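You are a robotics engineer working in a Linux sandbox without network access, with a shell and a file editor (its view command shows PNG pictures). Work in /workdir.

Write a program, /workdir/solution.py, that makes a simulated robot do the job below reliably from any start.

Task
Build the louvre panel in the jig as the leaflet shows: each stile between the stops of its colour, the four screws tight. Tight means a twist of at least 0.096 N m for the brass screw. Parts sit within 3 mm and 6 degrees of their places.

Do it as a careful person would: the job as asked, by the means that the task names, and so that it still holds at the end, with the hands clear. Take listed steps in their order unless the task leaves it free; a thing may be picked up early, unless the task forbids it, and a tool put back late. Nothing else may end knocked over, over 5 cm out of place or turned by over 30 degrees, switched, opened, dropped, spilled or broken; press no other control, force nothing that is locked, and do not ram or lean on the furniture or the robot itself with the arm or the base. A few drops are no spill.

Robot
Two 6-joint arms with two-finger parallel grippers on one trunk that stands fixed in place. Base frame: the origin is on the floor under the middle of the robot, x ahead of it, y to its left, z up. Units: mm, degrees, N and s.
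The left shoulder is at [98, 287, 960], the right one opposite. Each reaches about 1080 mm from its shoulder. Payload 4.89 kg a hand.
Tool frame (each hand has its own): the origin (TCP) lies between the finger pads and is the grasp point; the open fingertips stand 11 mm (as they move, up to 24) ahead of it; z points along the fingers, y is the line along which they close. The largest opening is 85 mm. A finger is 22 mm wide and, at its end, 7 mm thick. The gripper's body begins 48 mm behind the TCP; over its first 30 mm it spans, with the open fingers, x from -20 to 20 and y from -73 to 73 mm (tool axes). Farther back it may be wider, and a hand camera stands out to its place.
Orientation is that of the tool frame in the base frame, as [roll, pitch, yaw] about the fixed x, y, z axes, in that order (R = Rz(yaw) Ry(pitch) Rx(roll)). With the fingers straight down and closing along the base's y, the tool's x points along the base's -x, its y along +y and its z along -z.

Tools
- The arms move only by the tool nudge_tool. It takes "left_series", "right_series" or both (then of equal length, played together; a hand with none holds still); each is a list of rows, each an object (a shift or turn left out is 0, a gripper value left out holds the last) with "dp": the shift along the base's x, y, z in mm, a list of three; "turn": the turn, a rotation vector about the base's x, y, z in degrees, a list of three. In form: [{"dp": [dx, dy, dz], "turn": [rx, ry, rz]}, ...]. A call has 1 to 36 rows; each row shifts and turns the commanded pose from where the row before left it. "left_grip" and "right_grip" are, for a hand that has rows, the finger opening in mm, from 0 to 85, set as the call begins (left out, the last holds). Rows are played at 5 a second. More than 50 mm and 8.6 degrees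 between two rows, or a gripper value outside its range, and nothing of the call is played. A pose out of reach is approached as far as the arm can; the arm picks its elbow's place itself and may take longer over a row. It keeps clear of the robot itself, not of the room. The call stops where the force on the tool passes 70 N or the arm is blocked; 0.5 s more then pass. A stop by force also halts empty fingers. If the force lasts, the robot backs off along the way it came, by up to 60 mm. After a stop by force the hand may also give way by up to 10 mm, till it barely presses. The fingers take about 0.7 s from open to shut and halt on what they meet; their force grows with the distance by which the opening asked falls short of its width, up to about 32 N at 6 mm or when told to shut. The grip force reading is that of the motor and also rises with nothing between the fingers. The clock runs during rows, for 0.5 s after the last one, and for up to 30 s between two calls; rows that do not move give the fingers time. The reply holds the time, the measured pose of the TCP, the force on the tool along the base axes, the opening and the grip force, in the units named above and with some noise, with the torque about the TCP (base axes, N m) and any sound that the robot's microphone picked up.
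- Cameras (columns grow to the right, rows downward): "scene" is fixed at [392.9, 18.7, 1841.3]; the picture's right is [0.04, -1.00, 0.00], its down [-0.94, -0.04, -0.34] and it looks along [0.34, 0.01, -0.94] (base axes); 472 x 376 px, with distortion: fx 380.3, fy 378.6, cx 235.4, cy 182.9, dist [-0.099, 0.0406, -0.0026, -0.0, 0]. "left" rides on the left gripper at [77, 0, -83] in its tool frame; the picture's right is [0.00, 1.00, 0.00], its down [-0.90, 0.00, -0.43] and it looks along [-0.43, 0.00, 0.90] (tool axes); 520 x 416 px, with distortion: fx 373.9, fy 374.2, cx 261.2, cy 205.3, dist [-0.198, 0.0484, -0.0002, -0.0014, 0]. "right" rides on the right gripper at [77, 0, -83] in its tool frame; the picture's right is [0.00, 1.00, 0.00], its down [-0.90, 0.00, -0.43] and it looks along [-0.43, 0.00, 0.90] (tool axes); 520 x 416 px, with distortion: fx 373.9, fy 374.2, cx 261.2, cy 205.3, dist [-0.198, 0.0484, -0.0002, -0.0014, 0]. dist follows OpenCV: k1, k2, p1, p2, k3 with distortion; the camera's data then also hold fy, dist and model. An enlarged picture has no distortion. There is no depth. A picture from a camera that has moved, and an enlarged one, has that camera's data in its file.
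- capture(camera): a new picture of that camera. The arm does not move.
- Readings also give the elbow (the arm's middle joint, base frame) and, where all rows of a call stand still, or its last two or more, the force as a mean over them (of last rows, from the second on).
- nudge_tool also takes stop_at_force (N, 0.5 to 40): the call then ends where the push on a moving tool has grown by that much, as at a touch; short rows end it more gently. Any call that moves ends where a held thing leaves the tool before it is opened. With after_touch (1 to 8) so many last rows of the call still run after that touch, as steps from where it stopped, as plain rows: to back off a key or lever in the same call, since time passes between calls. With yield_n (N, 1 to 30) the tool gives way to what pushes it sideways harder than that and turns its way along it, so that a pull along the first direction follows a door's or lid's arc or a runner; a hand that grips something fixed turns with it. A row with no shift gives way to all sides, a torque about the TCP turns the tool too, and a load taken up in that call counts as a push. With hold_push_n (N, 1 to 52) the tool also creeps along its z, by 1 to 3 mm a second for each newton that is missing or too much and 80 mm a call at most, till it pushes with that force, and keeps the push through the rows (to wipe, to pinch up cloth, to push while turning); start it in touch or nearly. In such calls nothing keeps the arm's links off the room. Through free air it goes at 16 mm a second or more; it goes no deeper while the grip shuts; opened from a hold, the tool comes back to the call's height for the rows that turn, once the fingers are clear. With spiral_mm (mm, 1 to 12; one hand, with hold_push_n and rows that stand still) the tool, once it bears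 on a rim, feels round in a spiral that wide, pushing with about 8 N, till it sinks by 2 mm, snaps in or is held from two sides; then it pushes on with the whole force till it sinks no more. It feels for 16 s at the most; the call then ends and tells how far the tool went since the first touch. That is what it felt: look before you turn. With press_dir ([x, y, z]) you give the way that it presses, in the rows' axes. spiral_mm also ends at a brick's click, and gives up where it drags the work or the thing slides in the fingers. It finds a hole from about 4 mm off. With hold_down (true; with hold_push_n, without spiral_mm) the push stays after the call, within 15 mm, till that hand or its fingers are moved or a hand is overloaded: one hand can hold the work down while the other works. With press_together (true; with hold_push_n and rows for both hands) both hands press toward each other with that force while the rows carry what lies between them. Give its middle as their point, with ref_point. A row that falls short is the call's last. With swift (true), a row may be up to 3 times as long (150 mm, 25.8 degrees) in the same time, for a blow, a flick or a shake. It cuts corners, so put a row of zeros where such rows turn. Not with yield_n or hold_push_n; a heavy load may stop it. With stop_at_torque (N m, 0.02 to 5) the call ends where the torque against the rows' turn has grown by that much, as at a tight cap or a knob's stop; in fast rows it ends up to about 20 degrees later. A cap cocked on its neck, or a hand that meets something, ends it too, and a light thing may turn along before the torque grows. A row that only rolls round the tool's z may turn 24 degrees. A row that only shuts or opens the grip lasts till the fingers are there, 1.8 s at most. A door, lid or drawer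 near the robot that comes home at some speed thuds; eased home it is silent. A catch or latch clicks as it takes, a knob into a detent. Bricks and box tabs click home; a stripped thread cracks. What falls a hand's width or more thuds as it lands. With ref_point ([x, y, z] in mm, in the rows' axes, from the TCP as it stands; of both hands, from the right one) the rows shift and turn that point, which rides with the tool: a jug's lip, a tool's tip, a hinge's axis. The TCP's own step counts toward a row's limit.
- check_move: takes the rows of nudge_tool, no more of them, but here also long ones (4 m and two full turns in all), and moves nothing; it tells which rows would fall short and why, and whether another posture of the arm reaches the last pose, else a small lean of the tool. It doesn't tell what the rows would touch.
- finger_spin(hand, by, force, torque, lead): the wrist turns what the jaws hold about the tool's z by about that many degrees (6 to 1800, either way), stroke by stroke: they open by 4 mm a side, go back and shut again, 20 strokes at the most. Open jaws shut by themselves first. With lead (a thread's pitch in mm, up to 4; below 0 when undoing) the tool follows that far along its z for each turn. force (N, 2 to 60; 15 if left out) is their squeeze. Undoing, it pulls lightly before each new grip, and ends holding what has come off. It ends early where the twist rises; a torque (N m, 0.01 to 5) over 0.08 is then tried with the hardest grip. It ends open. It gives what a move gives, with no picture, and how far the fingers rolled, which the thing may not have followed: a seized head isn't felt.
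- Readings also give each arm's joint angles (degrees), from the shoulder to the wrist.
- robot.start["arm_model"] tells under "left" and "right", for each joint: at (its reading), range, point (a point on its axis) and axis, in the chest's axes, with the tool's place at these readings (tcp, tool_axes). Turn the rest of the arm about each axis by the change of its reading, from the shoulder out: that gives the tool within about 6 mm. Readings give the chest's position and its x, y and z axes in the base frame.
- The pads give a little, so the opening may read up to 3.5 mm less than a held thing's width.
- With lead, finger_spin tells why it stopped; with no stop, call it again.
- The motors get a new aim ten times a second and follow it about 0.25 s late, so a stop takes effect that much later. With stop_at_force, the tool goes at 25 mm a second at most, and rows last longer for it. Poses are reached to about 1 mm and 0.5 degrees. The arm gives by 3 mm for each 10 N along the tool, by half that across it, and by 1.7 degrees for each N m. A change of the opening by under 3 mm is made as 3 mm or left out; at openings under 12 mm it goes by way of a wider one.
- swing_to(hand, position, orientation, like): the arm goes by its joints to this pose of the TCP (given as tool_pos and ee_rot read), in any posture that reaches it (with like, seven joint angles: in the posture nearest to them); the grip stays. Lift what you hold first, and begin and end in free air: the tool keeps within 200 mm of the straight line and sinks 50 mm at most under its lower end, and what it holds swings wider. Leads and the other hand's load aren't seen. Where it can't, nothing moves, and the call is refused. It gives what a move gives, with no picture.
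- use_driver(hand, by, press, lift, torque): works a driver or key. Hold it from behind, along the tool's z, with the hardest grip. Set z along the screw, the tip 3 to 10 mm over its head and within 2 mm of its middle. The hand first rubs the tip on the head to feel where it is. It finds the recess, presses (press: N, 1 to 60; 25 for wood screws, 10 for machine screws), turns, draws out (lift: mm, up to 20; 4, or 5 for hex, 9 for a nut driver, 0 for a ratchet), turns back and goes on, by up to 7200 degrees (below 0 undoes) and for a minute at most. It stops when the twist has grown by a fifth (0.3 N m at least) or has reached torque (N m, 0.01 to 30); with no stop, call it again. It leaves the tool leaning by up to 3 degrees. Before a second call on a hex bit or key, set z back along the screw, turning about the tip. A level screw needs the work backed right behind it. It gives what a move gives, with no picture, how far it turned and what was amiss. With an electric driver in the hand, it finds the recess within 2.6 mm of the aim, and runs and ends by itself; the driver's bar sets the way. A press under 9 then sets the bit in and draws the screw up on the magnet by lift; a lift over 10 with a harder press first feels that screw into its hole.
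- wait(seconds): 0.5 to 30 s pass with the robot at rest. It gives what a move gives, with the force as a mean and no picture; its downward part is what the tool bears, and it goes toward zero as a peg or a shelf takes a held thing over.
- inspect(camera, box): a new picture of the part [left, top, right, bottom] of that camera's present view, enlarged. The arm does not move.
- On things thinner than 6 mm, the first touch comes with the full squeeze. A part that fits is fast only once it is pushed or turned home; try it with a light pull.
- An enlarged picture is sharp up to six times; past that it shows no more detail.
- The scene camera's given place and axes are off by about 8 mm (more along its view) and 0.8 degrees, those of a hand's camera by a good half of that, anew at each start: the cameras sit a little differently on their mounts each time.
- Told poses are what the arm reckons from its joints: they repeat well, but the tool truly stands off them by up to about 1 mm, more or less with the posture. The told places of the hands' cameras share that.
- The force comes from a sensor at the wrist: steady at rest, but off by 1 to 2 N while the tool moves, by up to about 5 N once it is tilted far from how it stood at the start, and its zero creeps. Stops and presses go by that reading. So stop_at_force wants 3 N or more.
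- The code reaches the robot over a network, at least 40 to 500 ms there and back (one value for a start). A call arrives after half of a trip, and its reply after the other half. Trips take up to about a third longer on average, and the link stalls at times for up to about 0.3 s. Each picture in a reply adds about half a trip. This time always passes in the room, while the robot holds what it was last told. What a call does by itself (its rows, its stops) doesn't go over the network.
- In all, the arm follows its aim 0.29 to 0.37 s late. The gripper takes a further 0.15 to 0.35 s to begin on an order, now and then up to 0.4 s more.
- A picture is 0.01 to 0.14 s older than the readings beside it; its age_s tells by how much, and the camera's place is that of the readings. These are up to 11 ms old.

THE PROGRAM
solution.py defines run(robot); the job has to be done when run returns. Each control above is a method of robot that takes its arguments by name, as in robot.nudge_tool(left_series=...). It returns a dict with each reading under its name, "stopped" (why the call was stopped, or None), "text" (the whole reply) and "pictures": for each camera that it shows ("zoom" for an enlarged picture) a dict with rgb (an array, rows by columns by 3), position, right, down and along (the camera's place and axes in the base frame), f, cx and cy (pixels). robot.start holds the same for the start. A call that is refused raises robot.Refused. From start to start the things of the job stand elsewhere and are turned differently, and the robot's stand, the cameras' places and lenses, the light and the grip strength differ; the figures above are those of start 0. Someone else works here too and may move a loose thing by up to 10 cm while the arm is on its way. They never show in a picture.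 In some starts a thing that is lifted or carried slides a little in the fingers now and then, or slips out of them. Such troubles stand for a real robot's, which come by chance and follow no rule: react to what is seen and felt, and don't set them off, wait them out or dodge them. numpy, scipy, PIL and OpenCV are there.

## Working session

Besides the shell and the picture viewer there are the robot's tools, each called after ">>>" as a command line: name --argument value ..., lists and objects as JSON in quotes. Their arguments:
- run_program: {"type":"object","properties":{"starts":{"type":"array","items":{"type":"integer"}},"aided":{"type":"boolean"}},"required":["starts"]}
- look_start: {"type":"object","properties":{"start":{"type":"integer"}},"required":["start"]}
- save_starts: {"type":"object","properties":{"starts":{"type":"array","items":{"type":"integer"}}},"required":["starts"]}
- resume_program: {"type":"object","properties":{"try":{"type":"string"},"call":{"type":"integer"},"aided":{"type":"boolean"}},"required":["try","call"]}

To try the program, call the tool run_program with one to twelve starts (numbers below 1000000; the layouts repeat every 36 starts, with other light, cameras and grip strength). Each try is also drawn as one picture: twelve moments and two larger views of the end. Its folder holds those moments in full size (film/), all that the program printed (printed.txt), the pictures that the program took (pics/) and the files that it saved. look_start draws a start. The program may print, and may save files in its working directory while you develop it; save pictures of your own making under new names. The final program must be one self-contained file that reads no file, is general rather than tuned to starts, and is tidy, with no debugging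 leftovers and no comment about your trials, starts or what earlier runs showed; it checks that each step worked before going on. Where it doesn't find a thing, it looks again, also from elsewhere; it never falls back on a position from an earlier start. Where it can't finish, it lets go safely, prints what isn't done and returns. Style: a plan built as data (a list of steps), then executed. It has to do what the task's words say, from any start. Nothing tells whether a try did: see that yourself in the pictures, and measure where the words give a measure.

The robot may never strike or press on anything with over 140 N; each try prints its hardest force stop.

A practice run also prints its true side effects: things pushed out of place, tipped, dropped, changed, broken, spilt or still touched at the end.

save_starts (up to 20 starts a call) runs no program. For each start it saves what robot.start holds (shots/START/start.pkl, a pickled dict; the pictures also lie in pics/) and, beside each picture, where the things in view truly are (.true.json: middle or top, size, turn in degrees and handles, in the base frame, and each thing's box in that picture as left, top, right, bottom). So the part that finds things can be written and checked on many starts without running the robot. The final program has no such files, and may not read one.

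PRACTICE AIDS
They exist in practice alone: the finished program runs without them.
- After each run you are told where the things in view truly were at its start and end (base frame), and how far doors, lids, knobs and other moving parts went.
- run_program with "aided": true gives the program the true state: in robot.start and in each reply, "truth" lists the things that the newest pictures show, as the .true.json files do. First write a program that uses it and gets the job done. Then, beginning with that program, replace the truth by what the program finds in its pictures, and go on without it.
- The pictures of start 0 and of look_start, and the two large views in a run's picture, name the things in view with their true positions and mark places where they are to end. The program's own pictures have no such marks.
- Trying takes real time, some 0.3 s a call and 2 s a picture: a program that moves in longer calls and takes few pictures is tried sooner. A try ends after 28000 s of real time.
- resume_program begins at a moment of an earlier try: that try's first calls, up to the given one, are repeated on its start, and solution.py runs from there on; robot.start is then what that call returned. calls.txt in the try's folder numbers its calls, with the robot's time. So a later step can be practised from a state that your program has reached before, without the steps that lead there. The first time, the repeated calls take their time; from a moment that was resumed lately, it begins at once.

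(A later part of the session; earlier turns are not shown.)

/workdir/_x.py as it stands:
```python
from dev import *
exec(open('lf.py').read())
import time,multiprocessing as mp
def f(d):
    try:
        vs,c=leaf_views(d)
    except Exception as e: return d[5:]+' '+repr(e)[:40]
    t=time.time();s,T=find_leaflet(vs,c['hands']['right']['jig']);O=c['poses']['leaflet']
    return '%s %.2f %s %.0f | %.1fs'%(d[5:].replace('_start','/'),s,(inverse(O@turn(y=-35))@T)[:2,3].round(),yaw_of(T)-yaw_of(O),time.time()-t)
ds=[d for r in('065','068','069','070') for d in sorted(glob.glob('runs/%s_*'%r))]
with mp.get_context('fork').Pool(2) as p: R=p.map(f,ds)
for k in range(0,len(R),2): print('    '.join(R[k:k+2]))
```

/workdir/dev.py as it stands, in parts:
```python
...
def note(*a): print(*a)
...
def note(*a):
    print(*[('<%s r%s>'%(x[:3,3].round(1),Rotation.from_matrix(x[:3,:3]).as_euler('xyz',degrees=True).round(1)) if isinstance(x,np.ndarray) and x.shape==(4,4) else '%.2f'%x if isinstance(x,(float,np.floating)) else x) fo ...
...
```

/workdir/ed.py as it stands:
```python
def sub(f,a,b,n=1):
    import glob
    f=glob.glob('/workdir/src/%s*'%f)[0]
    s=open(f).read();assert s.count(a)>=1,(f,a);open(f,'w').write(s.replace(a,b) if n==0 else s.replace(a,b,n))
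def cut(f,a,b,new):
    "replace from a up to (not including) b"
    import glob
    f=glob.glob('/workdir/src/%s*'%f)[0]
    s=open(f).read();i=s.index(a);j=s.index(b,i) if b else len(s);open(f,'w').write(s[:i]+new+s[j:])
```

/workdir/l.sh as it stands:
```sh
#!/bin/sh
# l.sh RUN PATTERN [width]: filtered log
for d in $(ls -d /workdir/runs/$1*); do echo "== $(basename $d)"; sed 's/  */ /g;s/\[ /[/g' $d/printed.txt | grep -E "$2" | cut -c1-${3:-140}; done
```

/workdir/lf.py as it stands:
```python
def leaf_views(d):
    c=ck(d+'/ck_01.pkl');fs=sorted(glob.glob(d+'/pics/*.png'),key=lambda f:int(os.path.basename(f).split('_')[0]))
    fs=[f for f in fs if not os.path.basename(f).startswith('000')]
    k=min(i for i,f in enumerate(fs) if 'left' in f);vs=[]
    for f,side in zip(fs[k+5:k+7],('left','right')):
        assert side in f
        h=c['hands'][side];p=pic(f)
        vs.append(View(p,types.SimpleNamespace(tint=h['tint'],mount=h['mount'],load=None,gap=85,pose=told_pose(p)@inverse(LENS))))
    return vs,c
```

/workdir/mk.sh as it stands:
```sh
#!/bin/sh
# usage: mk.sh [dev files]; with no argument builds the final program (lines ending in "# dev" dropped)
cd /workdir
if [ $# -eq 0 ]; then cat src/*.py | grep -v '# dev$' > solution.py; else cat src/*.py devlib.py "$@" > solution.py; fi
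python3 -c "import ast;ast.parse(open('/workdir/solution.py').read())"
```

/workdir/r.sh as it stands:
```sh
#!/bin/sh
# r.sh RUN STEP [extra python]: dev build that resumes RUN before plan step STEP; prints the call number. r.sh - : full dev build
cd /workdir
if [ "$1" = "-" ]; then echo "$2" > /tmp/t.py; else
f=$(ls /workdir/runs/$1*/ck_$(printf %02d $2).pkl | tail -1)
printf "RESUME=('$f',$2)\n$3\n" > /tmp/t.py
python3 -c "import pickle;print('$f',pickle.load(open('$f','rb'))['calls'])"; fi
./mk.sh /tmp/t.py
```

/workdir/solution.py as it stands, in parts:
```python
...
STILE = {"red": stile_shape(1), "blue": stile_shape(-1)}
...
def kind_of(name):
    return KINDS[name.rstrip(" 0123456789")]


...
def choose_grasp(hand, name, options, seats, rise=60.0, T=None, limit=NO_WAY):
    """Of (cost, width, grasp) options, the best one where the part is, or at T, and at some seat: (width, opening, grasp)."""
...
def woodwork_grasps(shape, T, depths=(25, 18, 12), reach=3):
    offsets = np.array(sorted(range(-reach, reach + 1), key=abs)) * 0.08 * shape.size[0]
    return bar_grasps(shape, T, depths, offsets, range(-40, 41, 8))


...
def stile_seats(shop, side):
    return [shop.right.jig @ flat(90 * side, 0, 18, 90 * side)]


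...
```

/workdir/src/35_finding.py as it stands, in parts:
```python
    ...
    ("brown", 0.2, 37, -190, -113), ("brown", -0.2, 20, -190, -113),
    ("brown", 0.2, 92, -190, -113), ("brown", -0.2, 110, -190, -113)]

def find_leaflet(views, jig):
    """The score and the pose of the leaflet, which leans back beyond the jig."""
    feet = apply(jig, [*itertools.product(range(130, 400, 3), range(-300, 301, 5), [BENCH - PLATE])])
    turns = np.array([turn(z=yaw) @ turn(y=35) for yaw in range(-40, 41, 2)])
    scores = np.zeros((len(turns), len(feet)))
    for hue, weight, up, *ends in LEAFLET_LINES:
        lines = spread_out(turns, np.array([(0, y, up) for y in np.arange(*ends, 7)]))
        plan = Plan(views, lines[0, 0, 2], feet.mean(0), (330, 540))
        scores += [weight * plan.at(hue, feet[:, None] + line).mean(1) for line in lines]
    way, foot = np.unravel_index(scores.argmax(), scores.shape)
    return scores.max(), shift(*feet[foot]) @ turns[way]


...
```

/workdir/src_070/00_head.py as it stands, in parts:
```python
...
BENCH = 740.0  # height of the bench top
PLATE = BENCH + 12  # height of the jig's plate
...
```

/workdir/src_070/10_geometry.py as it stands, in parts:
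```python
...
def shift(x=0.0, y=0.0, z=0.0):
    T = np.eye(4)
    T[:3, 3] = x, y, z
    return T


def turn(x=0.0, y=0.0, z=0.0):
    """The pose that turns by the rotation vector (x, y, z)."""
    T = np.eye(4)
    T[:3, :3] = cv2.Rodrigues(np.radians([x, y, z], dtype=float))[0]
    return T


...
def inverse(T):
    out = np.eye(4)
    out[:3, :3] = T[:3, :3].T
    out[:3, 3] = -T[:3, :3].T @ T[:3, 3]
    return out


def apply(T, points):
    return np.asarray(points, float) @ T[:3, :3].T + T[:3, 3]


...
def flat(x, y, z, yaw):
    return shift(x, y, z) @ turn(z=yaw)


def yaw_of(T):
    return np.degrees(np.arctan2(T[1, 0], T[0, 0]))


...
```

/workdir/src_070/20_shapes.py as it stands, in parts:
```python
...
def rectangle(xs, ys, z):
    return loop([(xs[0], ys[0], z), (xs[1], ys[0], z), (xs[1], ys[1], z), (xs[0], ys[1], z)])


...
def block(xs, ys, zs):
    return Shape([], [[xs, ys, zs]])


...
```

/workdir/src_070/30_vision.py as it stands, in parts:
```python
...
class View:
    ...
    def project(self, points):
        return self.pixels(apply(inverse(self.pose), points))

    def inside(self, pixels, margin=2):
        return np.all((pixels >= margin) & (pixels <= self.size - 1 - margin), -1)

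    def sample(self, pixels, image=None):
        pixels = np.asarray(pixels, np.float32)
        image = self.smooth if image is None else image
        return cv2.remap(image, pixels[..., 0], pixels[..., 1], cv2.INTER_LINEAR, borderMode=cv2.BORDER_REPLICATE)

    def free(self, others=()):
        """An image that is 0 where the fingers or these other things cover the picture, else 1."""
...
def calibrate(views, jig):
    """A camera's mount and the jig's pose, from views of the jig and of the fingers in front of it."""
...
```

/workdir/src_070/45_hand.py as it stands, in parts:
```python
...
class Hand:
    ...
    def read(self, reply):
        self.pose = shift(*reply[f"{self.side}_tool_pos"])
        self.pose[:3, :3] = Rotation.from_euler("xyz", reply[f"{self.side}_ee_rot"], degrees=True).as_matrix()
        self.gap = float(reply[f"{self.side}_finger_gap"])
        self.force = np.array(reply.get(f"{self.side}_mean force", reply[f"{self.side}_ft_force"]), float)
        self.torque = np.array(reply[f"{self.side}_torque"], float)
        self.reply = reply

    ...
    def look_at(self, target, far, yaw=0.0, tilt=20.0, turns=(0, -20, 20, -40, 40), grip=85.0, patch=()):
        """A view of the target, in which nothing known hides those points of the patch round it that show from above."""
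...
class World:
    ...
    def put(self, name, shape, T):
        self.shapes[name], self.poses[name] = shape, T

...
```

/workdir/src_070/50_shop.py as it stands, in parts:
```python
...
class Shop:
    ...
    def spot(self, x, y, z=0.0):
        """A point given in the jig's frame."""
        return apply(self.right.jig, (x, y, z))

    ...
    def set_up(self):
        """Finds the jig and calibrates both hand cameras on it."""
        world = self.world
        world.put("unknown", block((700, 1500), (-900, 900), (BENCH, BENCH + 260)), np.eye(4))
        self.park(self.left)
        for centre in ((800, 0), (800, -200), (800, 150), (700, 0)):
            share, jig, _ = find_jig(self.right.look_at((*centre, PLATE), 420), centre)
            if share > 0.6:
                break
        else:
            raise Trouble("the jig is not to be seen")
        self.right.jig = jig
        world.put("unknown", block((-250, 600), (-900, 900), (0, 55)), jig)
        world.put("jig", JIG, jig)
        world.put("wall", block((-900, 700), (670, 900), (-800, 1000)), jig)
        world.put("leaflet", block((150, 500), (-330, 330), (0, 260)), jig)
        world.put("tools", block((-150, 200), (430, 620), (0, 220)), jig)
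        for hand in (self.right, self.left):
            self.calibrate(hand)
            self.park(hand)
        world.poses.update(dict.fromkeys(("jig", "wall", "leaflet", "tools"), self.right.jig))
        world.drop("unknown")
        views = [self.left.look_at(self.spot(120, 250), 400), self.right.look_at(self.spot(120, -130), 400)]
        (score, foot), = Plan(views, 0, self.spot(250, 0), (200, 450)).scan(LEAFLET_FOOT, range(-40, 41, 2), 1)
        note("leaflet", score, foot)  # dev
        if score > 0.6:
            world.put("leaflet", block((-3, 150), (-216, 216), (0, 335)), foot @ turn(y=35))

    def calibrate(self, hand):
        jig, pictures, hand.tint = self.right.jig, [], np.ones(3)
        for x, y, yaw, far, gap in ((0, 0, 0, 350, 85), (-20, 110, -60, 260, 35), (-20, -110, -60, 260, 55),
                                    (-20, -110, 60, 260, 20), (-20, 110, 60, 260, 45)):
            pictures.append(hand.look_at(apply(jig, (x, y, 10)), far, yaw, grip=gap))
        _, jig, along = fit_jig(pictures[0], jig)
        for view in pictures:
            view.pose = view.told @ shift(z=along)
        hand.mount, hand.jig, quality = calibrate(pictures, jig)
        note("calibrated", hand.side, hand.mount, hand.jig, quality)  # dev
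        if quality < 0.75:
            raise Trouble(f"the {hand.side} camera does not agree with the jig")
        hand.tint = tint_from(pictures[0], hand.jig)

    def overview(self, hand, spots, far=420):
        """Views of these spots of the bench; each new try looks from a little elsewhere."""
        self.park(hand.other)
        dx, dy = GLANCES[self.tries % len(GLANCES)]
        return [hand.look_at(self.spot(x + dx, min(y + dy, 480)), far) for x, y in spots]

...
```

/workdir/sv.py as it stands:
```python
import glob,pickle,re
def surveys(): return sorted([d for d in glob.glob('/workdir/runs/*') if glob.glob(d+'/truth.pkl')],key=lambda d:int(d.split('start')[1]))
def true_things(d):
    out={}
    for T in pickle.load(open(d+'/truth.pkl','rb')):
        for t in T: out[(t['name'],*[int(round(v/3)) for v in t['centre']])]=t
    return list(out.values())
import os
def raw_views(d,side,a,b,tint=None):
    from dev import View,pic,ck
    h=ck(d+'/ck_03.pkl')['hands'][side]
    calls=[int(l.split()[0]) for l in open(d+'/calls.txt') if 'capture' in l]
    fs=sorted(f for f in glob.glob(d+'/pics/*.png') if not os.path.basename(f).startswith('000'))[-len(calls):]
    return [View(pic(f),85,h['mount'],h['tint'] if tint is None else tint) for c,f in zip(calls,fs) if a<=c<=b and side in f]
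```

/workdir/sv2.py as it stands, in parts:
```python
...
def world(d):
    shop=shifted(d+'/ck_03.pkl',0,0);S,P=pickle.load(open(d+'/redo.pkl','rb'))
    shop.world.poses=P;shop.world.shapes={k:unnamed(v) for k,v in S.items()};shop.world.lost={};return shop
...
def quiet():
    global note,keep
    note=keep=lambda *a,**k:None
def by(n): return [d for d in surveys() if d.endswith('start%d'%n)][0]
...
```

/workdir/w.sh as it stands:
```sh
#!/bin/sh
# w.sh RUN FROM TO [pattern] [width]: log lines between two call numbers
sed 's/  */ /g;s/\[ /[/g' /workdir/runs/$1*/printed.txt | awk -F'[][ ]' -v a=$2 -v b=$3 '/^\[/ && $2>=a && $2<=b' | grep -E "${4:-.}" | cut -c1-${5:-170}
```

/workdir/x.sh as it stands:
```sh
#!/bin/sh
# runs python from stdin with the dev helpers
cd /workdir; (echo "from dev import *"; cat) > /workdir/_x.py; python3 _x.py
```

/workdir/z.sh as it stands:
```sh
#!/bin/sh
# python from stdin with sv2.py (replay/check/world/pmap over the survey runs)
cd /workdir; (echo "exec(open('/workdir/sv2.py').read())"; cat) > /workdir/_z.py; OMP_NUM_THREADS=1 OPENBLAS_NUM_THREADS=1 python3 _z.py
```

```bash
cd /workdir && python3 - <<'E'
from ed import *
cut('50','''        views = [self.left.look_at(self.spot(120, 250), 400)''','''    def calibrate(self, hand)''','''        self.survey_leaflet()

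    def survey_leaflet(self):
        """Finds the leaflet, to keep clear of it. If it does not show, the arms avoid all the room where it could lean."""
        views = [self.left.look_at(self.spot(120, 250), 400), self.right.look_at(self.spot(120, -130), 400)]
        score, T = find_leaflet(views, self.right.jig)
        if score < 0.6:
            views += self.overview(self.left, [(120, 130)]) + self.overview(self.right, [(120, -40), (120, -250)])
            score, T = find_leaflet(views, self.right.jig)
        note("leaflet", score, T)  # dev
        half, T = (216, T) if score > 0.45 else (330, self.right.jig @ shift(140, 0, BENCH - PLATE) @ turn(y=35))
        self.world.put("leaflet", block((-3, 150), (-half, half), (0, 335)), T)

''')
E
grep -n "def look_at" -A32 src/45*; ./x.sh <<'E'
exec(open('lf.py').read())
ims=[]
for d in ['070_start1057','070_start1063','065_start1009','065_start1010','069_start1043','069_start1053']:
    vs,c=leaf_views('runs/'+d)
    T=find_leaflet(vs,c['hands']['right']['jig'])[1]
    ys,zs=np.meshgrid(np.arange(250,-250,-1.),np.arange(230,-30,-1.))
    P=apply(T,np.stack([0*ys,ys,zs],-1))
    acc=0;n=0
    for v in vs:
        px=v.project(P);seen=v.inside(px)&(v.sample(px,v.free())>0.9)
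        acc=acc+v.sample(px)*seen[...,None];n=n+seen
    im=(acc/np.maximum(n,1)[...,None]).astype(np.uint8)[...,::-1].copy();cv2.rectangle(im,(40,0),(460,230),(0,0,255),1);ims.append(im)
cv2.imwrite('pics/s.png',np.vstack([np.hstack(ims[:3]),np.hstack(ims[3:])]))
E
```

```text
226:    def look_at(self, target, far, yaw=0.0, tilt=20.0, turns=(0, -20, 20, -40, 40), grip=85.0, patch=()):
227-        """A view of the target, in which nothing known hides those points of the patch round it that show from above."""
228-        points, things = np.reshape(patch, (-1, 3)) + target, self.world.things()
229-        points = points[~hidden(np.add(target, (0, 0, 1e4)), points, things, 0.0)]
230-        poses = (T for T in self.lookouts(np.asarray(target, float), far, yaw, tilt, turns)
231-                 if not hidden((T @ LENS)[:3, 3], points, things, 0.0).any())
232-        self.travel_to_any(itertools.islice(poses, 0, 25, 5), None if self.load else grip)
233-        return self.look()
234-
235-
236-class World:
237-    """Where the things are, as far as is known."""
238-
239-    def __init__(self):
240-        self.shapes, self.poses = {}, {}
241-        self.lost = {}  # where things were last seen that have fallen or are not found
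242-        self.snags = []  # the tool poses at which a thing could not be taken
243-        self.put("bench", Shape([], [[(560, 1500), (-900, 900), (BENCH - 50, BENCH)]]), np.eye(4))
244-
245-    def put(self, name, shape, T):
246-        self.shapes[name], self.poses[name] = shape, T
247-
248-    def drop(self, name):
249-        self.poses.pop(name, None)
250-
251-    def refit(self, name, views, slack):
252-        """Brings a thing's pose up to date. Tells whether it is still about where it was."""
253-        shape = self.shapes[name]
254-        fit = Fit(shape, self.poses[name], views, slack, self.things(skip=(name,)))
255-        note("refit", name, fit.share, fit.support, fit.pose, np.r_[difference(self.poses[name], fit.pose)])  # dev
256-        brass = shape is SCREW and fit.share > 0.3 and brassiness(views[0], fit.pose, 0) > 0.6  # its edges fade in dim light
257-        if not brass and (fit.share < 0.55 or (fit.share < 0.8 and fit.support < 0.35)):
258-            return False
```

View /workdir/pics/s.png

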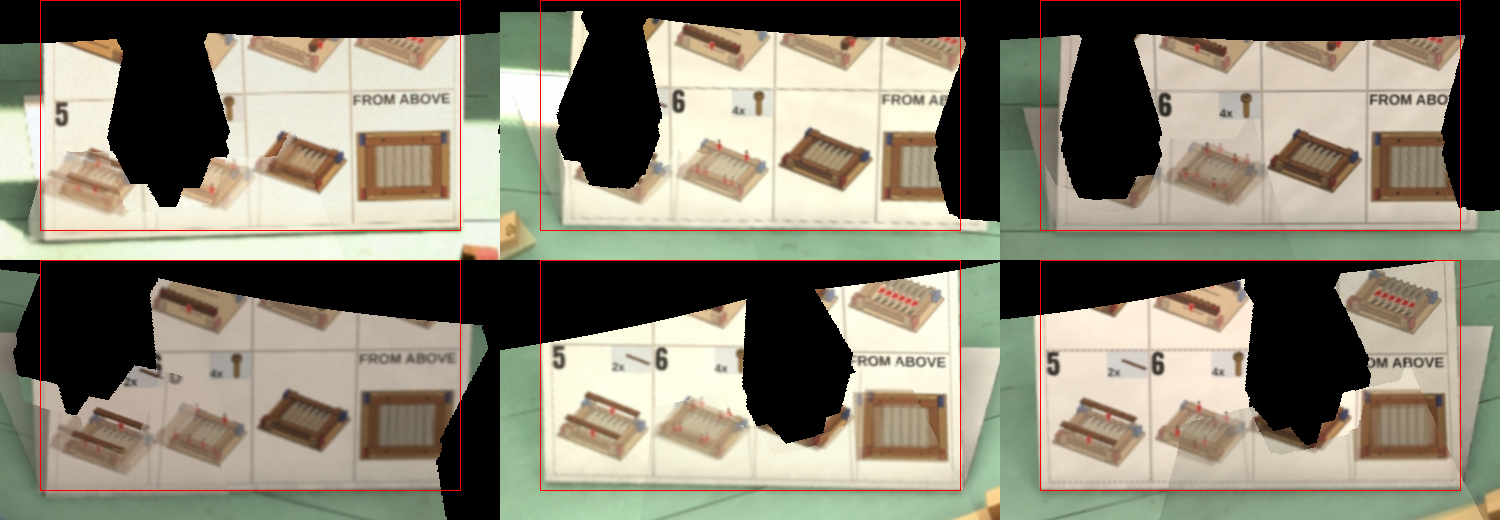

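```bash
cd /workdir && python3 - <<'E'
from ed import *
sub('35','''        scores += [weight * plan.at''','''        plan.hue[hue][plan.seen == 0] = 0.8 if weight > 0 else 0.2  # what is hidden counts little against a pose
        scores += [weight * plan.at''')
sub('35','''("brown", -0.2, 110, -190, -113)]''','''("brown", -0.2, 110, -190, -113), ("brown", -0.1, 33, -100, -80)]''')
E
./x.sh <<'E'
exec(open('lf.py').read())
import time,multiprocessing as mp
def f(d):
    try:
        vs,c=leaf_views(d)
    except Exception as e: return d[5:]+' '+repr(e)[:40]
    t=time.time();s,T=find_leaflet(vs,c['hands']['right']['jig']);O=c['poses']['leaflet']
    if '1057' in d: O=flat(963,-5,BENCH,-2)@turn(y=35)
    return '%s %.2f %s %.0f'%(d[14:],s,(inverse(O@turn(y=-35))@T)[:2,3].round(),yaw_of(T)-yaw_of(O))
ds=[d for r in('065','068','069','070') for d in sorted(glob.glob('runs/%s_*'%r))]
with mp.get_context('fork').Pool(2) as p: R=p.map(f,ds)
for k in range(0,len(R),4): print(' | '.join(R[k:k+4]))
E
```

```text
1000 0.89 [ 2. -1.] 0 | 1001 0.95 [-1.  4.] 0 | 1002 0.93 [-1.  0.] 0 | 1003 0.91 [ 0. -0.] 0
1004 0.92 [  2. -16.] 0 | 1005 0.99 [1. 2.] 0 | 1006 0.96 [2. 4.] 0 | 1007 0.89 [0. 1.] 0
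1008 0.96 [-2. -5.] 0 | 1009 0.94 [4. 1.] 0 | 1010 0.90 [ -3. -19.] 0 | 065_start1011 AssertionError()
1024 0.90 [ 4. -1.] -2 | 1026 0.92 [-1. -2.] 0 | 1028 0.91 [-4. -1.] 2 | 1034 0.90 [-6. -1.] 0
1035 0.87 [-0. -2.] 0 | 1036 0.96 [4. 2.] 0 | 1037 0.93 [-1.  4.] 0 | 1038 0.93 [-1.  0.] 0
1039 0.95 [0. 5.] 0 | 1040 0.93 [2. 2.] 0 | 1041 0.99 [2. 2.] 0 | 1042 0.93 [3. 4.] -2
1043 0.82 [-1.  6.] 0 | 1044 0.94 [-2.  3.] 0 | 1045 0.86 [-2. -1.] 2 | 1046 0.90 [ -2. -13.] 0
1047 0.97 [ 0. -0.] 0 | 1048 0.93 [-1. -7.] 0 | 1049 0.96 [-1.  5.] 0 | 1050 0.90 [-4. -2.] 2
1051 0.95 [1. 4.] 0 | 1052 0.98 [-2. -4.] 0 | 1053 0.78 [ 0. -2.] 0 | 1054 0.91 [2. 3.] 0
1055 0.97 [-1.  1.] 0 | 1056 0.97 [ 2. -5.] 0 | 1057 0.75 [29. -9.] 2 | 1058 0.99 [4. 4.] -2
1059 0.98 [-3. -2.] 0 | 1060 0.95 [ 4. -7.] -2 | 1061 0.98 [2. 4.] 0 | 1062 0.91 [-0.  5.] 0
1063 0.82 [  3. -12.] 0 | 1064 0.94 [-4. -1.] 2 | 1065 0.94 [-3. -0.] 0 | 1066 0.97 [2. 3.] 0
```

```bash
cd /workdir && python3 - <<'E'
from ed import *
sub('50','''        if score < 0.6:
            views +=''','''        if score < 0.8:
            views +=''')
sub('50','if score > 0.45 else (330','if score > 0.62 else (330')
E
./r.sh - "LAST=4"; grep -n "def find_fallen" -B22 -A32 src/35* | cut -d- -f2- | cut -c1-140
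```

```text
def in_comb(T):
    """Whether a slat at this pose stands on edge at the height of the comb's floor."""
    return abs(T[2, 3] - BENCH - 27) < 2.5 and abs(T[2, 0]) < 0.03 and abs(T[2, 1]) < 0.2


def resting_poses(size, things, centre, reach=126):
    """Poses all round a point in which a bar of this size would rest on the things, and points along its middle line."""
    length, width, height = size
    steps, marks = np.arange(-reach, reach + 1, 7.0), np.linspace(-0.47, 0.47, 16) * length
    x, y, yaw = (a.ravel() for a in np.meshgrid(centre[0] + steps, centre[1] + steps, np.radians(np.arange(0, 180, 5))))
    poses = np.tile(np.eye(4), (len(x), 1, 1))
    poses[:, :2, 3], poses[:, :2, 0] = np.c_[x, y], np.c_[np.cos(yaw), np.sin(yaw)]
    ground = Relief(things, centre, reach + length / 2, max(width / 2 - 6, 0))(spread_out(poses, np.outer(marks, (1, 0, 0))))
    grades = (ground[:, None, 8:] - ground[:, :8, None]) / (marks[8:] - marks[:8, None])
    middles = (ground[:, :8, None] - grades * marks[:8, None]).reshape(len(x), -1)
    best = np.arange(len(x)), middles.argmax(1)
    poses[:, :3, :3] = Rotation.from_euler("yz", np.c_[-np.arctan(grades.reshape(len(x), -1)[best]), yaw]).as_matrix()
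    poses[:, 2, 3] = middles[best] + height / 2
    return poses, spread_out(poses, np.outer(marks, (1, 0, 0)))


245:def find_fallen(shape, hue, views, guess, front, things, alike):
    """The fit of a bar of this hue that lies as guessed or anyhow near there, behind the bench's front edge; else None.

    Things that are alike in hue are known already."""
    fits = [Fit(shape, guess, views, FALLEN_SLACK / 2, things)]
    for R in (np.eye(4), turn(x=90)):
        size = np.abs(shape.size @ R[:3, :3])
        poses, lines = resting_poses(size, things, guess[:3, 3])
        scores = np.where(poses[:, 0, 3] > front, 0, -np.inf)
        for view in views:
            signs = view.free() * (hues(view.rgb)[hue] * (1.1 + 0.9 * view.free(alike)) - 1)
            pixels = view.project(lines).reshape(-1, 37 * 16, 2)
            signs = view.sample(pixels, cv2.GaussianBlur(signs, (0, 0), 1 + size[1] / 5)) * view.inside(pixels)
            scores += signs.reshape(len(poses), -1).sum(1)
        for _ in range(5):
            k = scores.argmax()
            first = max((Fit(shape, poses[k] @ R @ turn(x=roll), views, FALLEN_SLACK, things) for roll in (0, -22, 22)),
                        key=lambda fit: fit.score)
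            fits += [Fit(shape, first.pose @ half, views, FALLEN_SLACK / 2, things) for half in HALF_TURNS]
            note("  fallen", scores[k] / 16 / len(views), poses[k] @ R, first.share, *[fit.score for fit in fits[-4:]])  # dev
            scores[np.linalg.norm(lines - lines[k], axis=2).max(1) < 22] = -np.inf
    best = max(fits, key=lambda fit: (lies_clear(shape, fit.pose, things + alike), fit.score))
    fits += [Fit(shape, best.pose @ shift(x), views, FALLEN_SLACK / 2, things) for x in range(-24, 25, 8)]
    fits = [fit for fit in fits if fit.share > 0.55 and lies_clear(shape, fit.pose, things + alike)]
    return max(fits, key=lambda fit: fit.score, default=None)


def bead_way_round(T, view):
    """A bead's pose, turned end for end if its holes show on the other side."""
    def brightness(y):
        points = apply(T, [(-HOLE_X, y, 4), (HOLE_X, y, 4)])
        return view.sample(view.project(points)[None])[0].sum(1)[view.sees(points)].sum()
    return T if brightness(HOLE_Y) <= brightness(-HOLE_Y) else T @ turn(z=180)
```

>>> run_program --starts '[1057,1053]' --aided true

```text
start 1057: the program ran to its end; ended at 211 s after 113 calls; force stops 0; side effects: none; picture: runs/071_start1057/film.png
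truly, at the start (base frame, mm): red-tipped stile middle [819.0, -215.0, 758.0], turned -7.0 degrees; louvre rail middle [814.0, -477.0, 758.0], turned -103.0 degrees; cover bead middle [840.0, -344.0, 752.0], turned -6.0 degrees; blue-tipped stile middle [783.0, -277.0, 758.0], turned 0.0 degrees; louvre rail middle [779.0, -627.0, 758.0], turned -41.0 degrees; cover bead middle [783.0, -404.0, 754.0], turned 0.0 degrees; louvre slat middle [726.0, 367.0, 767.0], turned 90.0 degrees; louvre slat middle [723.0, 335.0, 767.0], turned 90.0 degrees; louvre slat middle [721.0, 303.0, 767.0], turned 90.0 degrees; louvre slat middle [718.0, 271.0, 767.0], turned 90.0 degrees; louvre slat middle [716.0, 239.0, 767.0], turned 90.0 degrees; louvre slat middle [714.0, 207.0, 767.0], turned 90.0 degrees; brass screw middle [887.0, 368.0, 756.0], turned -80.0 degrees; brass screw middle [896.0, 319.0, 756.0], turned -80.0 degrees; brass screw middle [905.0, 270.0, 756.0], turned -80.0 degrees; brass screw middle [914.0, 221.0, 756.0], turned -80.0 degrees
truly, at the end (base frame, mm): red-tipped stile middle [688.0, 0.0, 770.0], turned -90.0 degrees; louvre rail middle [814.0, -477.0, 758.0], turned -103.0 degrees; cover bead middle [840.0, -344.0, 752.0], turned -6.0 degrees; blue-tipped stile middle [783.0, -277.0, 758.0], turned 0.0 degrees; louvre rail middle [779.0, -627.0, 758.0], turned -41.0 degrees; cover bead middle [783.0, -404.0, 754.0], turned 0.0 degrees; louvre slat middle [726.0, 367.0, 767.0], turned 90.0 degrees; louvre slat middle [723.0, 335.0, 767.0], turned 90.0 degrees; louvre slat middle [721.0, 303.0, 767.0], turned 90.0 degrees; louvre slat middle [718.0, 271.0, 767.0], turned 90.0 degrees; louvre slat middle [716.0, 239.0, 767.0], turned 90.0 degrees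; louvre slat middle [714.0, 207.0, 767.0], turned 90.0 degrees; brass screw middle [887.0, 368.0, 756.0], turned -80.0 degrees; brass screw middle [896.0, 319.0, 756.0], turned -80.0 degrees; brass screw middle [905.0, 270.0, 756.0], turned -80.0 degrees; brass screw middle [914.0, 221.0, 756.0], turned -80.0 degrees

start 1053: the program ran to its end; ended at 247 s after 113 calls; force stops 0; side effects: none; picture: runs/071_start1053/film.png
truly, at the start (base frame, mm): red-tipped stile middle [869.0, -316.0, 758.0], turned 5.0 degrees; louvre rail middle [769.0, -580.0, 758.0], turned -91.0 degrees; cover bead middle [784.0, -451.0, 754.0], turned -3.0 degrees; blue-tipped stile middle [798.0, -385.0, 758.0], turned -3.0 degrees; louvre rail middle [791.0, -655.0, 758.0], turned -71.0 degrees; cover bead middle [781.0, -513.0, 754.0], turned -3.0 degrees; louvre slat middle [709.0, 273.0, 767.0], turned 0.0 degrees; louvre slat middle [711.0, 241.0, 767.0], turned 0.0 degrees; louvre slat middle [712.0, 209.0, 767.0], turned 0.0 degrees; louvre slat middle [714.0, 177.0, 767.0], turned 0.0 degrees; louvre slat middle [716.0, 145.0, 767.0], turned 0.0 degrees; louvre slat middle [717.0, 113.0, 767.0], turned 0.0 degrees; brass screw middle [873.0, 280.0, 756.0], turned -93.0 degrees; brass screw middle [870.0, 230.0, 756.0], turned -93.0 degrees; brass screw middle [867.0, 180.0, 756.0], turned -93.0 degrees; brass screw middle [872.0, 92.0, 743.0], turned 11.0 degrees
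truly, at the end (base frame, mm): red-tipped stile middle [688.0, -100.0, 770.0], turned -90.0 degrees; louvre rail middle [769.0, -580.0, 758.0], turned -91.0 degrees; cover bead middle [784.0, -451.0, 754.0], turned -3.0 degrees; blue-tipped stile middle [798.0, -385.0, 758.0], turned -3.0 degrees; louvre rail middle [791.0, -655.0, 758.0], turned -71.0 degrees; cover bead middle [781.0, -513.0, 754.0], turned -3.0 degrees; louvre slat middle [709.0, 273.0, 767.0], turned 0.0 degrees; louvre slat middle [711.0, 241.0, 767.0], turned 0.0 degrees; louvre slat middle [712.0, 209.0, 767.0], turned 0.0 degrees; louvre slat middle [714.0, 177.0, 767.0], turned 0.0 degrees; louvre slat middle [716.0, 145.0, 767.0], turned 0.0 degrees; louvre slat middle [717.0, 113.0, 767.0], turned 0.0 degrees; brass screw middle [873.0, 280.0, 756.0], turned -93.0 degrees; brass screw middle [870.0, 230.0, 756.0], turned -93.0 degrees; brass screw middle [867.0, 180.0, 756.0], turned -93.0 degrees; brass screw middle [872.0, 92.0, 743.0], turned 11.0 degrees
```

```bash
cd /workdir && ./l.sh 071 'leaflet|TROUB|LEANT' 120; grep -n "^def \|^[a-z_]* *=" sv2.py | head -20; ./x.sh <<'E'
import glob
ims=[]
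for pat in ('v0721_hunt*','v0931_hunt*'):
    fs=sorted(glob.glob('runs/070_start1057/'+pat))
    print(fs)
E
grep -n "class Fit" -A75 src/30* | cut -d- -f2- | cut -c1-140; ./w.sh 070_start1057 700 722 'fallen|HUNT' 150
```

```text
== 071_start1053
[57 122] leaflet 0.82 <[980.5 29.2 740. ] r[-0. 35. -16.]>
== 071_start1057
[57 103] leaflet 0.77 <[991.5 -14.7 740. ] r[0. 35. 0.]>
5:def pic(path):
7:def replay(d,quiet=True):
25:def check(d):
36:def world(d):
39:def pmap(f,items):
42:def built(d):
50:def quiet():
53:def by(n): return [d for d in surveys() if d.endswith('start%d'%n)][0]
54:def culprit(hand,G,gap,skip=('bench',)):
62:def P(p,r):
64:def at_call(run,n,side):
['runs/070_start1057/v0721_hunt_blue_stile_64.pkl', 'runs/070_start1057/v0721_hunt_blue_stile_65.pkl', 'runs/070_start1057/v0721_hunt_blue_stile_66.pkl']
['runs/070_start1057/v0931_hunt_blue_stile_91.pkl', 'runs/070_start1057/v0931_hunt_blue_stile_92.pkl', 'runs/070_start1057/v0931_hunt_blue_stile_93.pkl']
155:class Fit:
    """A shape's pose as fitted to views, starting from a guess.

    slack says how far off the guess may be along and about the shape's own axes. support is the share
    of its edges that were found, for the loose direction that has least; score is the edges found less those
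    missed; spread is the remaining doubt."""

    def __init__(self, shape, guess, views, slack, others=()):
        self.pose, self.share, self.support, self.score = guess, 0.0, 0.0, -np.inf
        slack = np.maximum(np.asarray(slack, float), 1e-3)
        self.spread = slack
        lever = np.abs([shape.low, shape.high]).max()
        play = np.linalg.norm(slack[:3]) + np.radians(slack[3:].max()) * lever
        taken = np.zeros(6)
        for stage, widths in enumerate([(2.5, 2.0, 1.5), (1.5, 1.2, 1.0), (1.0, 1.0)]):
            traces = []
            for view in views:
                scale = view.focal[0] / np.linalg.norm(self.pose[:3, 3] - view.pose[:3, 3])
                reach = np.ceil(np.clip(play * scale, 4, 60)) if stage == 0 else 4
                traces.append(Trace(view, shape, self.pose, others, reach))
            traces = [t for t in traces if len(t.points)]
            if sum(len(t.points) for t in traces) < 6:
                return
            jacobians = [slopes(lambda d, t=t: t.predict(nudged(self.pose, d)), 6) for t in traces]
            J = np.vstack(jacobians)
            d = best_on_grid(traces, jacobians, slack) if stage == 0 else np.zeros(6)
            for width in widths:
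                matches = [t.match(j @ d, width) for t, j in zip(traces, jacobians)]
                found, strength = (np.concatenate(part) for part in zip(*matches))
                for _ in range(3):
                    weights = strength / (1 + ((found - J @ d) / (0.6 * width)) ** 2) ** 2
                    normal = J.T @ (J * weights[:, None]) + np.diag(slack ** -2)
                    d = np.linalg.solve(normal, J.T @ (weights * found) - taken / slack ** 2)
            self.pose, taken = nudged(self.pose, d), taken + d
        worth = np.concatenate([t.worth for t in traces])
        hits = strength * (np.abs(found - J @ d) < 1.2)
        telling = J ** 2 * slack ** 2
        loose = worth @ telling > 4.0
        self.share, self.score = hits.sum() / worth.sum(), 2 * hits.sum() - worth.sum()
        self.support = min([self.share, *((hits @ telling)[loose] / (worth @ telling)[loose])])
        self.spread = np.sqrt(np.diag(np.linalg.inv(normal)))


def calibrate(views, jig):
    """A camera's mount and the jig's pose, from views of the jig and of the fingers in front of it."""
    slack = np.array([6, 6, 12, 0.8, 0.8, 0.8, 20, 20, 0.1, 0.03, 0.03, 3])
    corners = list(itertools.product((-100, 100), (-140, 140), (20,)))
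    seen = [inverse(v.pose) @ Fit(JIG, jig, [v], (14, 14, 4, 0.7, 0.7, 1.0)).pose for v in views]

    def misfit(x):
        gaps = [apply(nudged(v.told, x[:6]) @ T, corners) - apply(nudged(jig, x[6:]), corners)
                for v, T in zip(views, seen)]
        return np.r_[np.ravel(gaps), x / slack]

    x = least_squares(misfit, np.zeros(12), loss="soft_l1").x
    for width in (3.0, 2.0, 1.2, 1.2):
        rows = []
        for view in views:
            view.pose, T = nudged(view.told, x[:6]), nudged(jig, x[6:])
            for shape, pose, share in ((JIG, T, 1.0), (*view.blinds[0], 0.0)):
                trace = Trace(view, shape, pose, (), 7)
                J = slopes(lambda d: trace.predict(nudged(pose, d[6:] * share), nudged(view.pose, d[:6])), 12)
                rows.append((J, *trace.match(np.zeros(len(J)), width)))
        J, found, strength = (np.concatenate(part) for part in zip(*rows))
        d = np.zeros(12)
        for _ in range(4):
            weights = 4 * strength / (1 + ((found - J @ d) / (0.6 * width)) ** 2) ** 2
            d = np.linalg.solve(J.T @ (J * weights[:, None]) + np.diag(slack ** -2), J.T @ (weights * found) - x / slack ** 2)
        x = x + d
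    T = nudged(jig, x[6:])
    quality = np.mean((np.abs(found - J @ d) < 1) & (strength > 0))
    return nudged(np.eye(4), x[:6]), flat(*T[:2, 3], PLATE, yaw_of(T)), quality
[721 1407] fallen 0.84 <[749.7 -20.2 770. ] r[0. 0. 90.]> 0.82 208.47 149.09 235.97 205.48
[721 1407] fallen 0.78 <[756.7 0.8 770. ] r[0. 0. 95.]> 0.63 111.20 88.39 181.57 142.26
[721 1407] fallen 0.77 <[756.7 -34.2 770. ] r[0. 0. 85.]> 0.72 190.08 131.65 223.17 147.22
[721 1407] fallen 0.72 <[749.7 -48.2 770. ] r[0. 0. 90.]> 0.61 127.21 130.77 171.01 109.92
[721 1407] fallen 0.69 <[756.7 -6.2 770. ] r[0. 0. 85.]> 0.66 132.60 117.38 175.82 137.62
[721 1407] fallen 0.80 <[756.7 -20.2 767. ] r[90. 0. 90.]> 0.63 87.18 70.30 41.02 -5.10
[721 1407] fallen 0.75 <[756.7 0.8 767. ] r[90. -0. 95.]> 0.52 13.09 34.48 -25.62 -97.26
[721 1407] fallen 0.72 <[756.7 -41.2 767. ] r[90. 0. 85.]> 0.52 16.62 33.14 -44.67 -86.44
[721 1407] fallen 0.65 <[756.7 21.8 767. ] r[90. 0. 90.]> 0.54 25.82 20.46 -18.18 -64.35
[721 1407] fallen 0.63 <[756.7 -62.2 767. ] r[90. 0. 90.]> 0.50 6.14 23.03 -26.61 -91.17
[721 1407] HUNT blue stile [756.66 -20.21 770. ] <[756.7 -20. 770.6] r[179.4 0.3 89.9]> 0.96 0.78
```

```bash
cd /workdir && sed -n 36,53p sv2.py; ./z.sh <<'E'
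quiet()
for n in (49,37,56,44):
    shop=world(by(n));w=shop.world;jig=shop.right.jig
    w.put("leaflet", block((-3,150),(-330,330),(0,335)), jig@shift(140,0,BENCH-PLATE)@turn(y=35))
    out=[]
    for name,side in (("red stile",-1),("blue stile",1)):
        out.append(choose_grasp(shop.right,name,woodwork_grasps(STILE,w.poses[name]),stile_seats(shop,side)) is not None)
    print(n,out)
E
./mk.sh; awk 'length>130' solution.py | wc -l; wc -l solution.py; grep -n "dev\b\|note(\|keep(\|truth\|LEAFLET_FOOT" solution.py; python3 - <<'E'
import ast,builtins,symtable
src=open('/workdir/solution.py').read()
top=symtable.symtable(src,'s','exec')
defined={s.get_name() for s in top.get_symbols() if s.is_assigned() or s.is_imported() or s.is_namespace()}
used=set()
def walk(t):
    for s in t.get_symbols():
        if s.is_referenced() and (s.is_global() or t is top): used.add(s.get_name())
    for c in t.get_children(): walk(c)
walk(top)
print('undefined',[u for u in used if u not in defined and not hasattr(builtins,u)],'unused',[d for d in defined if d not in used])
E
```

```text
def world(d):
    shop=shifted(d+'/ck_03.pkl',0,0);S,P=pickle.load(open(d+'/redo.pkl','rb'))
    shop.world.poses=P;shop.world.shapes={k:unnamed(v) for k,v in S.items()};shop.world.lost={};return shop
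def pmap(f,items):
    import multiprocessing as mp
    with mp.get_context('fork').Pool(min(8,os.cpu_count())) as p: return p.map(f,items,1)
def built(d):
    "fake shop with the panel built"
    shop=world(d);W=shop.world;j=shop.right.jig
    for n in SLATS: W.drop(n)
    for n,s,T in(('red stile',STILE['red'],flat(-90,0,18,-90)),('blue stile',STILE['blue'],flat(90,0,18,90)),('rail 1',RAIL,flat(0,120,18,0)),('rail 2',RAIL,flat(0,-120,18,0)),('bead 1',BEAD,flat(90,0,40,90)),('bead 2',BEAD,flat(-90,0,40,-90))): W.put(n,s,j@T)
    for n,y in zip(SLATS,range(80,-81,-32)): W.put(n,SLAT,j@shift(0,y,19)@turn(x=45))
    shop.seated=set(WOODWORK+SLATS);shop.park(shop.right);shop.park(shop.left)
    return shop
def quiet():
    global note,keep
    note=keep=lambda *a,**k:None
def by(n): return [d for d in surveys() if d.endswith('start%d'%n)][0]
0
2627 solution.py
undefined [] unused ['run']Traceback (most recent call last):
  File "/workdir/_z.py", line 8, in <module>
    out.append(choose_grasp(shop.right,name,woodwork_grasps(STILE,w.poses[name]),stile_seats(shop,side)) is not None)
                                            ~~~~~~~~~~~~~~~^^^^^^^^^^^^^^^^^^^^^
  File "/workdir/src/55_woodwork.py", line 193, in woodwork_grasps
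    offsets = np.array(sorted(range(-reach, reach + 1), key=abs)) * 0.08 * shape.size[0]
                                                                           ^^^^^^^^^^
AttributeError: 'dict' object has no attribute 'size'
```

```bash
cd /workdir && ./z.sh <<'E'
quiet()
for n in (49,37,56,44):
    shop=world(by(n));w=shop.world;jig=shop.right.jig
    w.put("leaflet", block((-3,150),(-330,330),(0,335)), jig@shift(140,0,BENCH-PLATE)@turn(y=35))
    out=[]
    for name,side in (("red stile",-1),("blue stile",1)):
        out.append(choose_grasp(shop.right,name,woodwork_grasps(kind_of(name).shape,w.poses[name]),stile_seats(shop,side)) is not None)
    print(n,out)
E
./mk.sh; rm -rf src_072; cp -r src src_072; grep -c "note(" solution.py
```

```text
49 [True, True]
37 [True, True]
56 [True, True]
44 [True, True]
0
```

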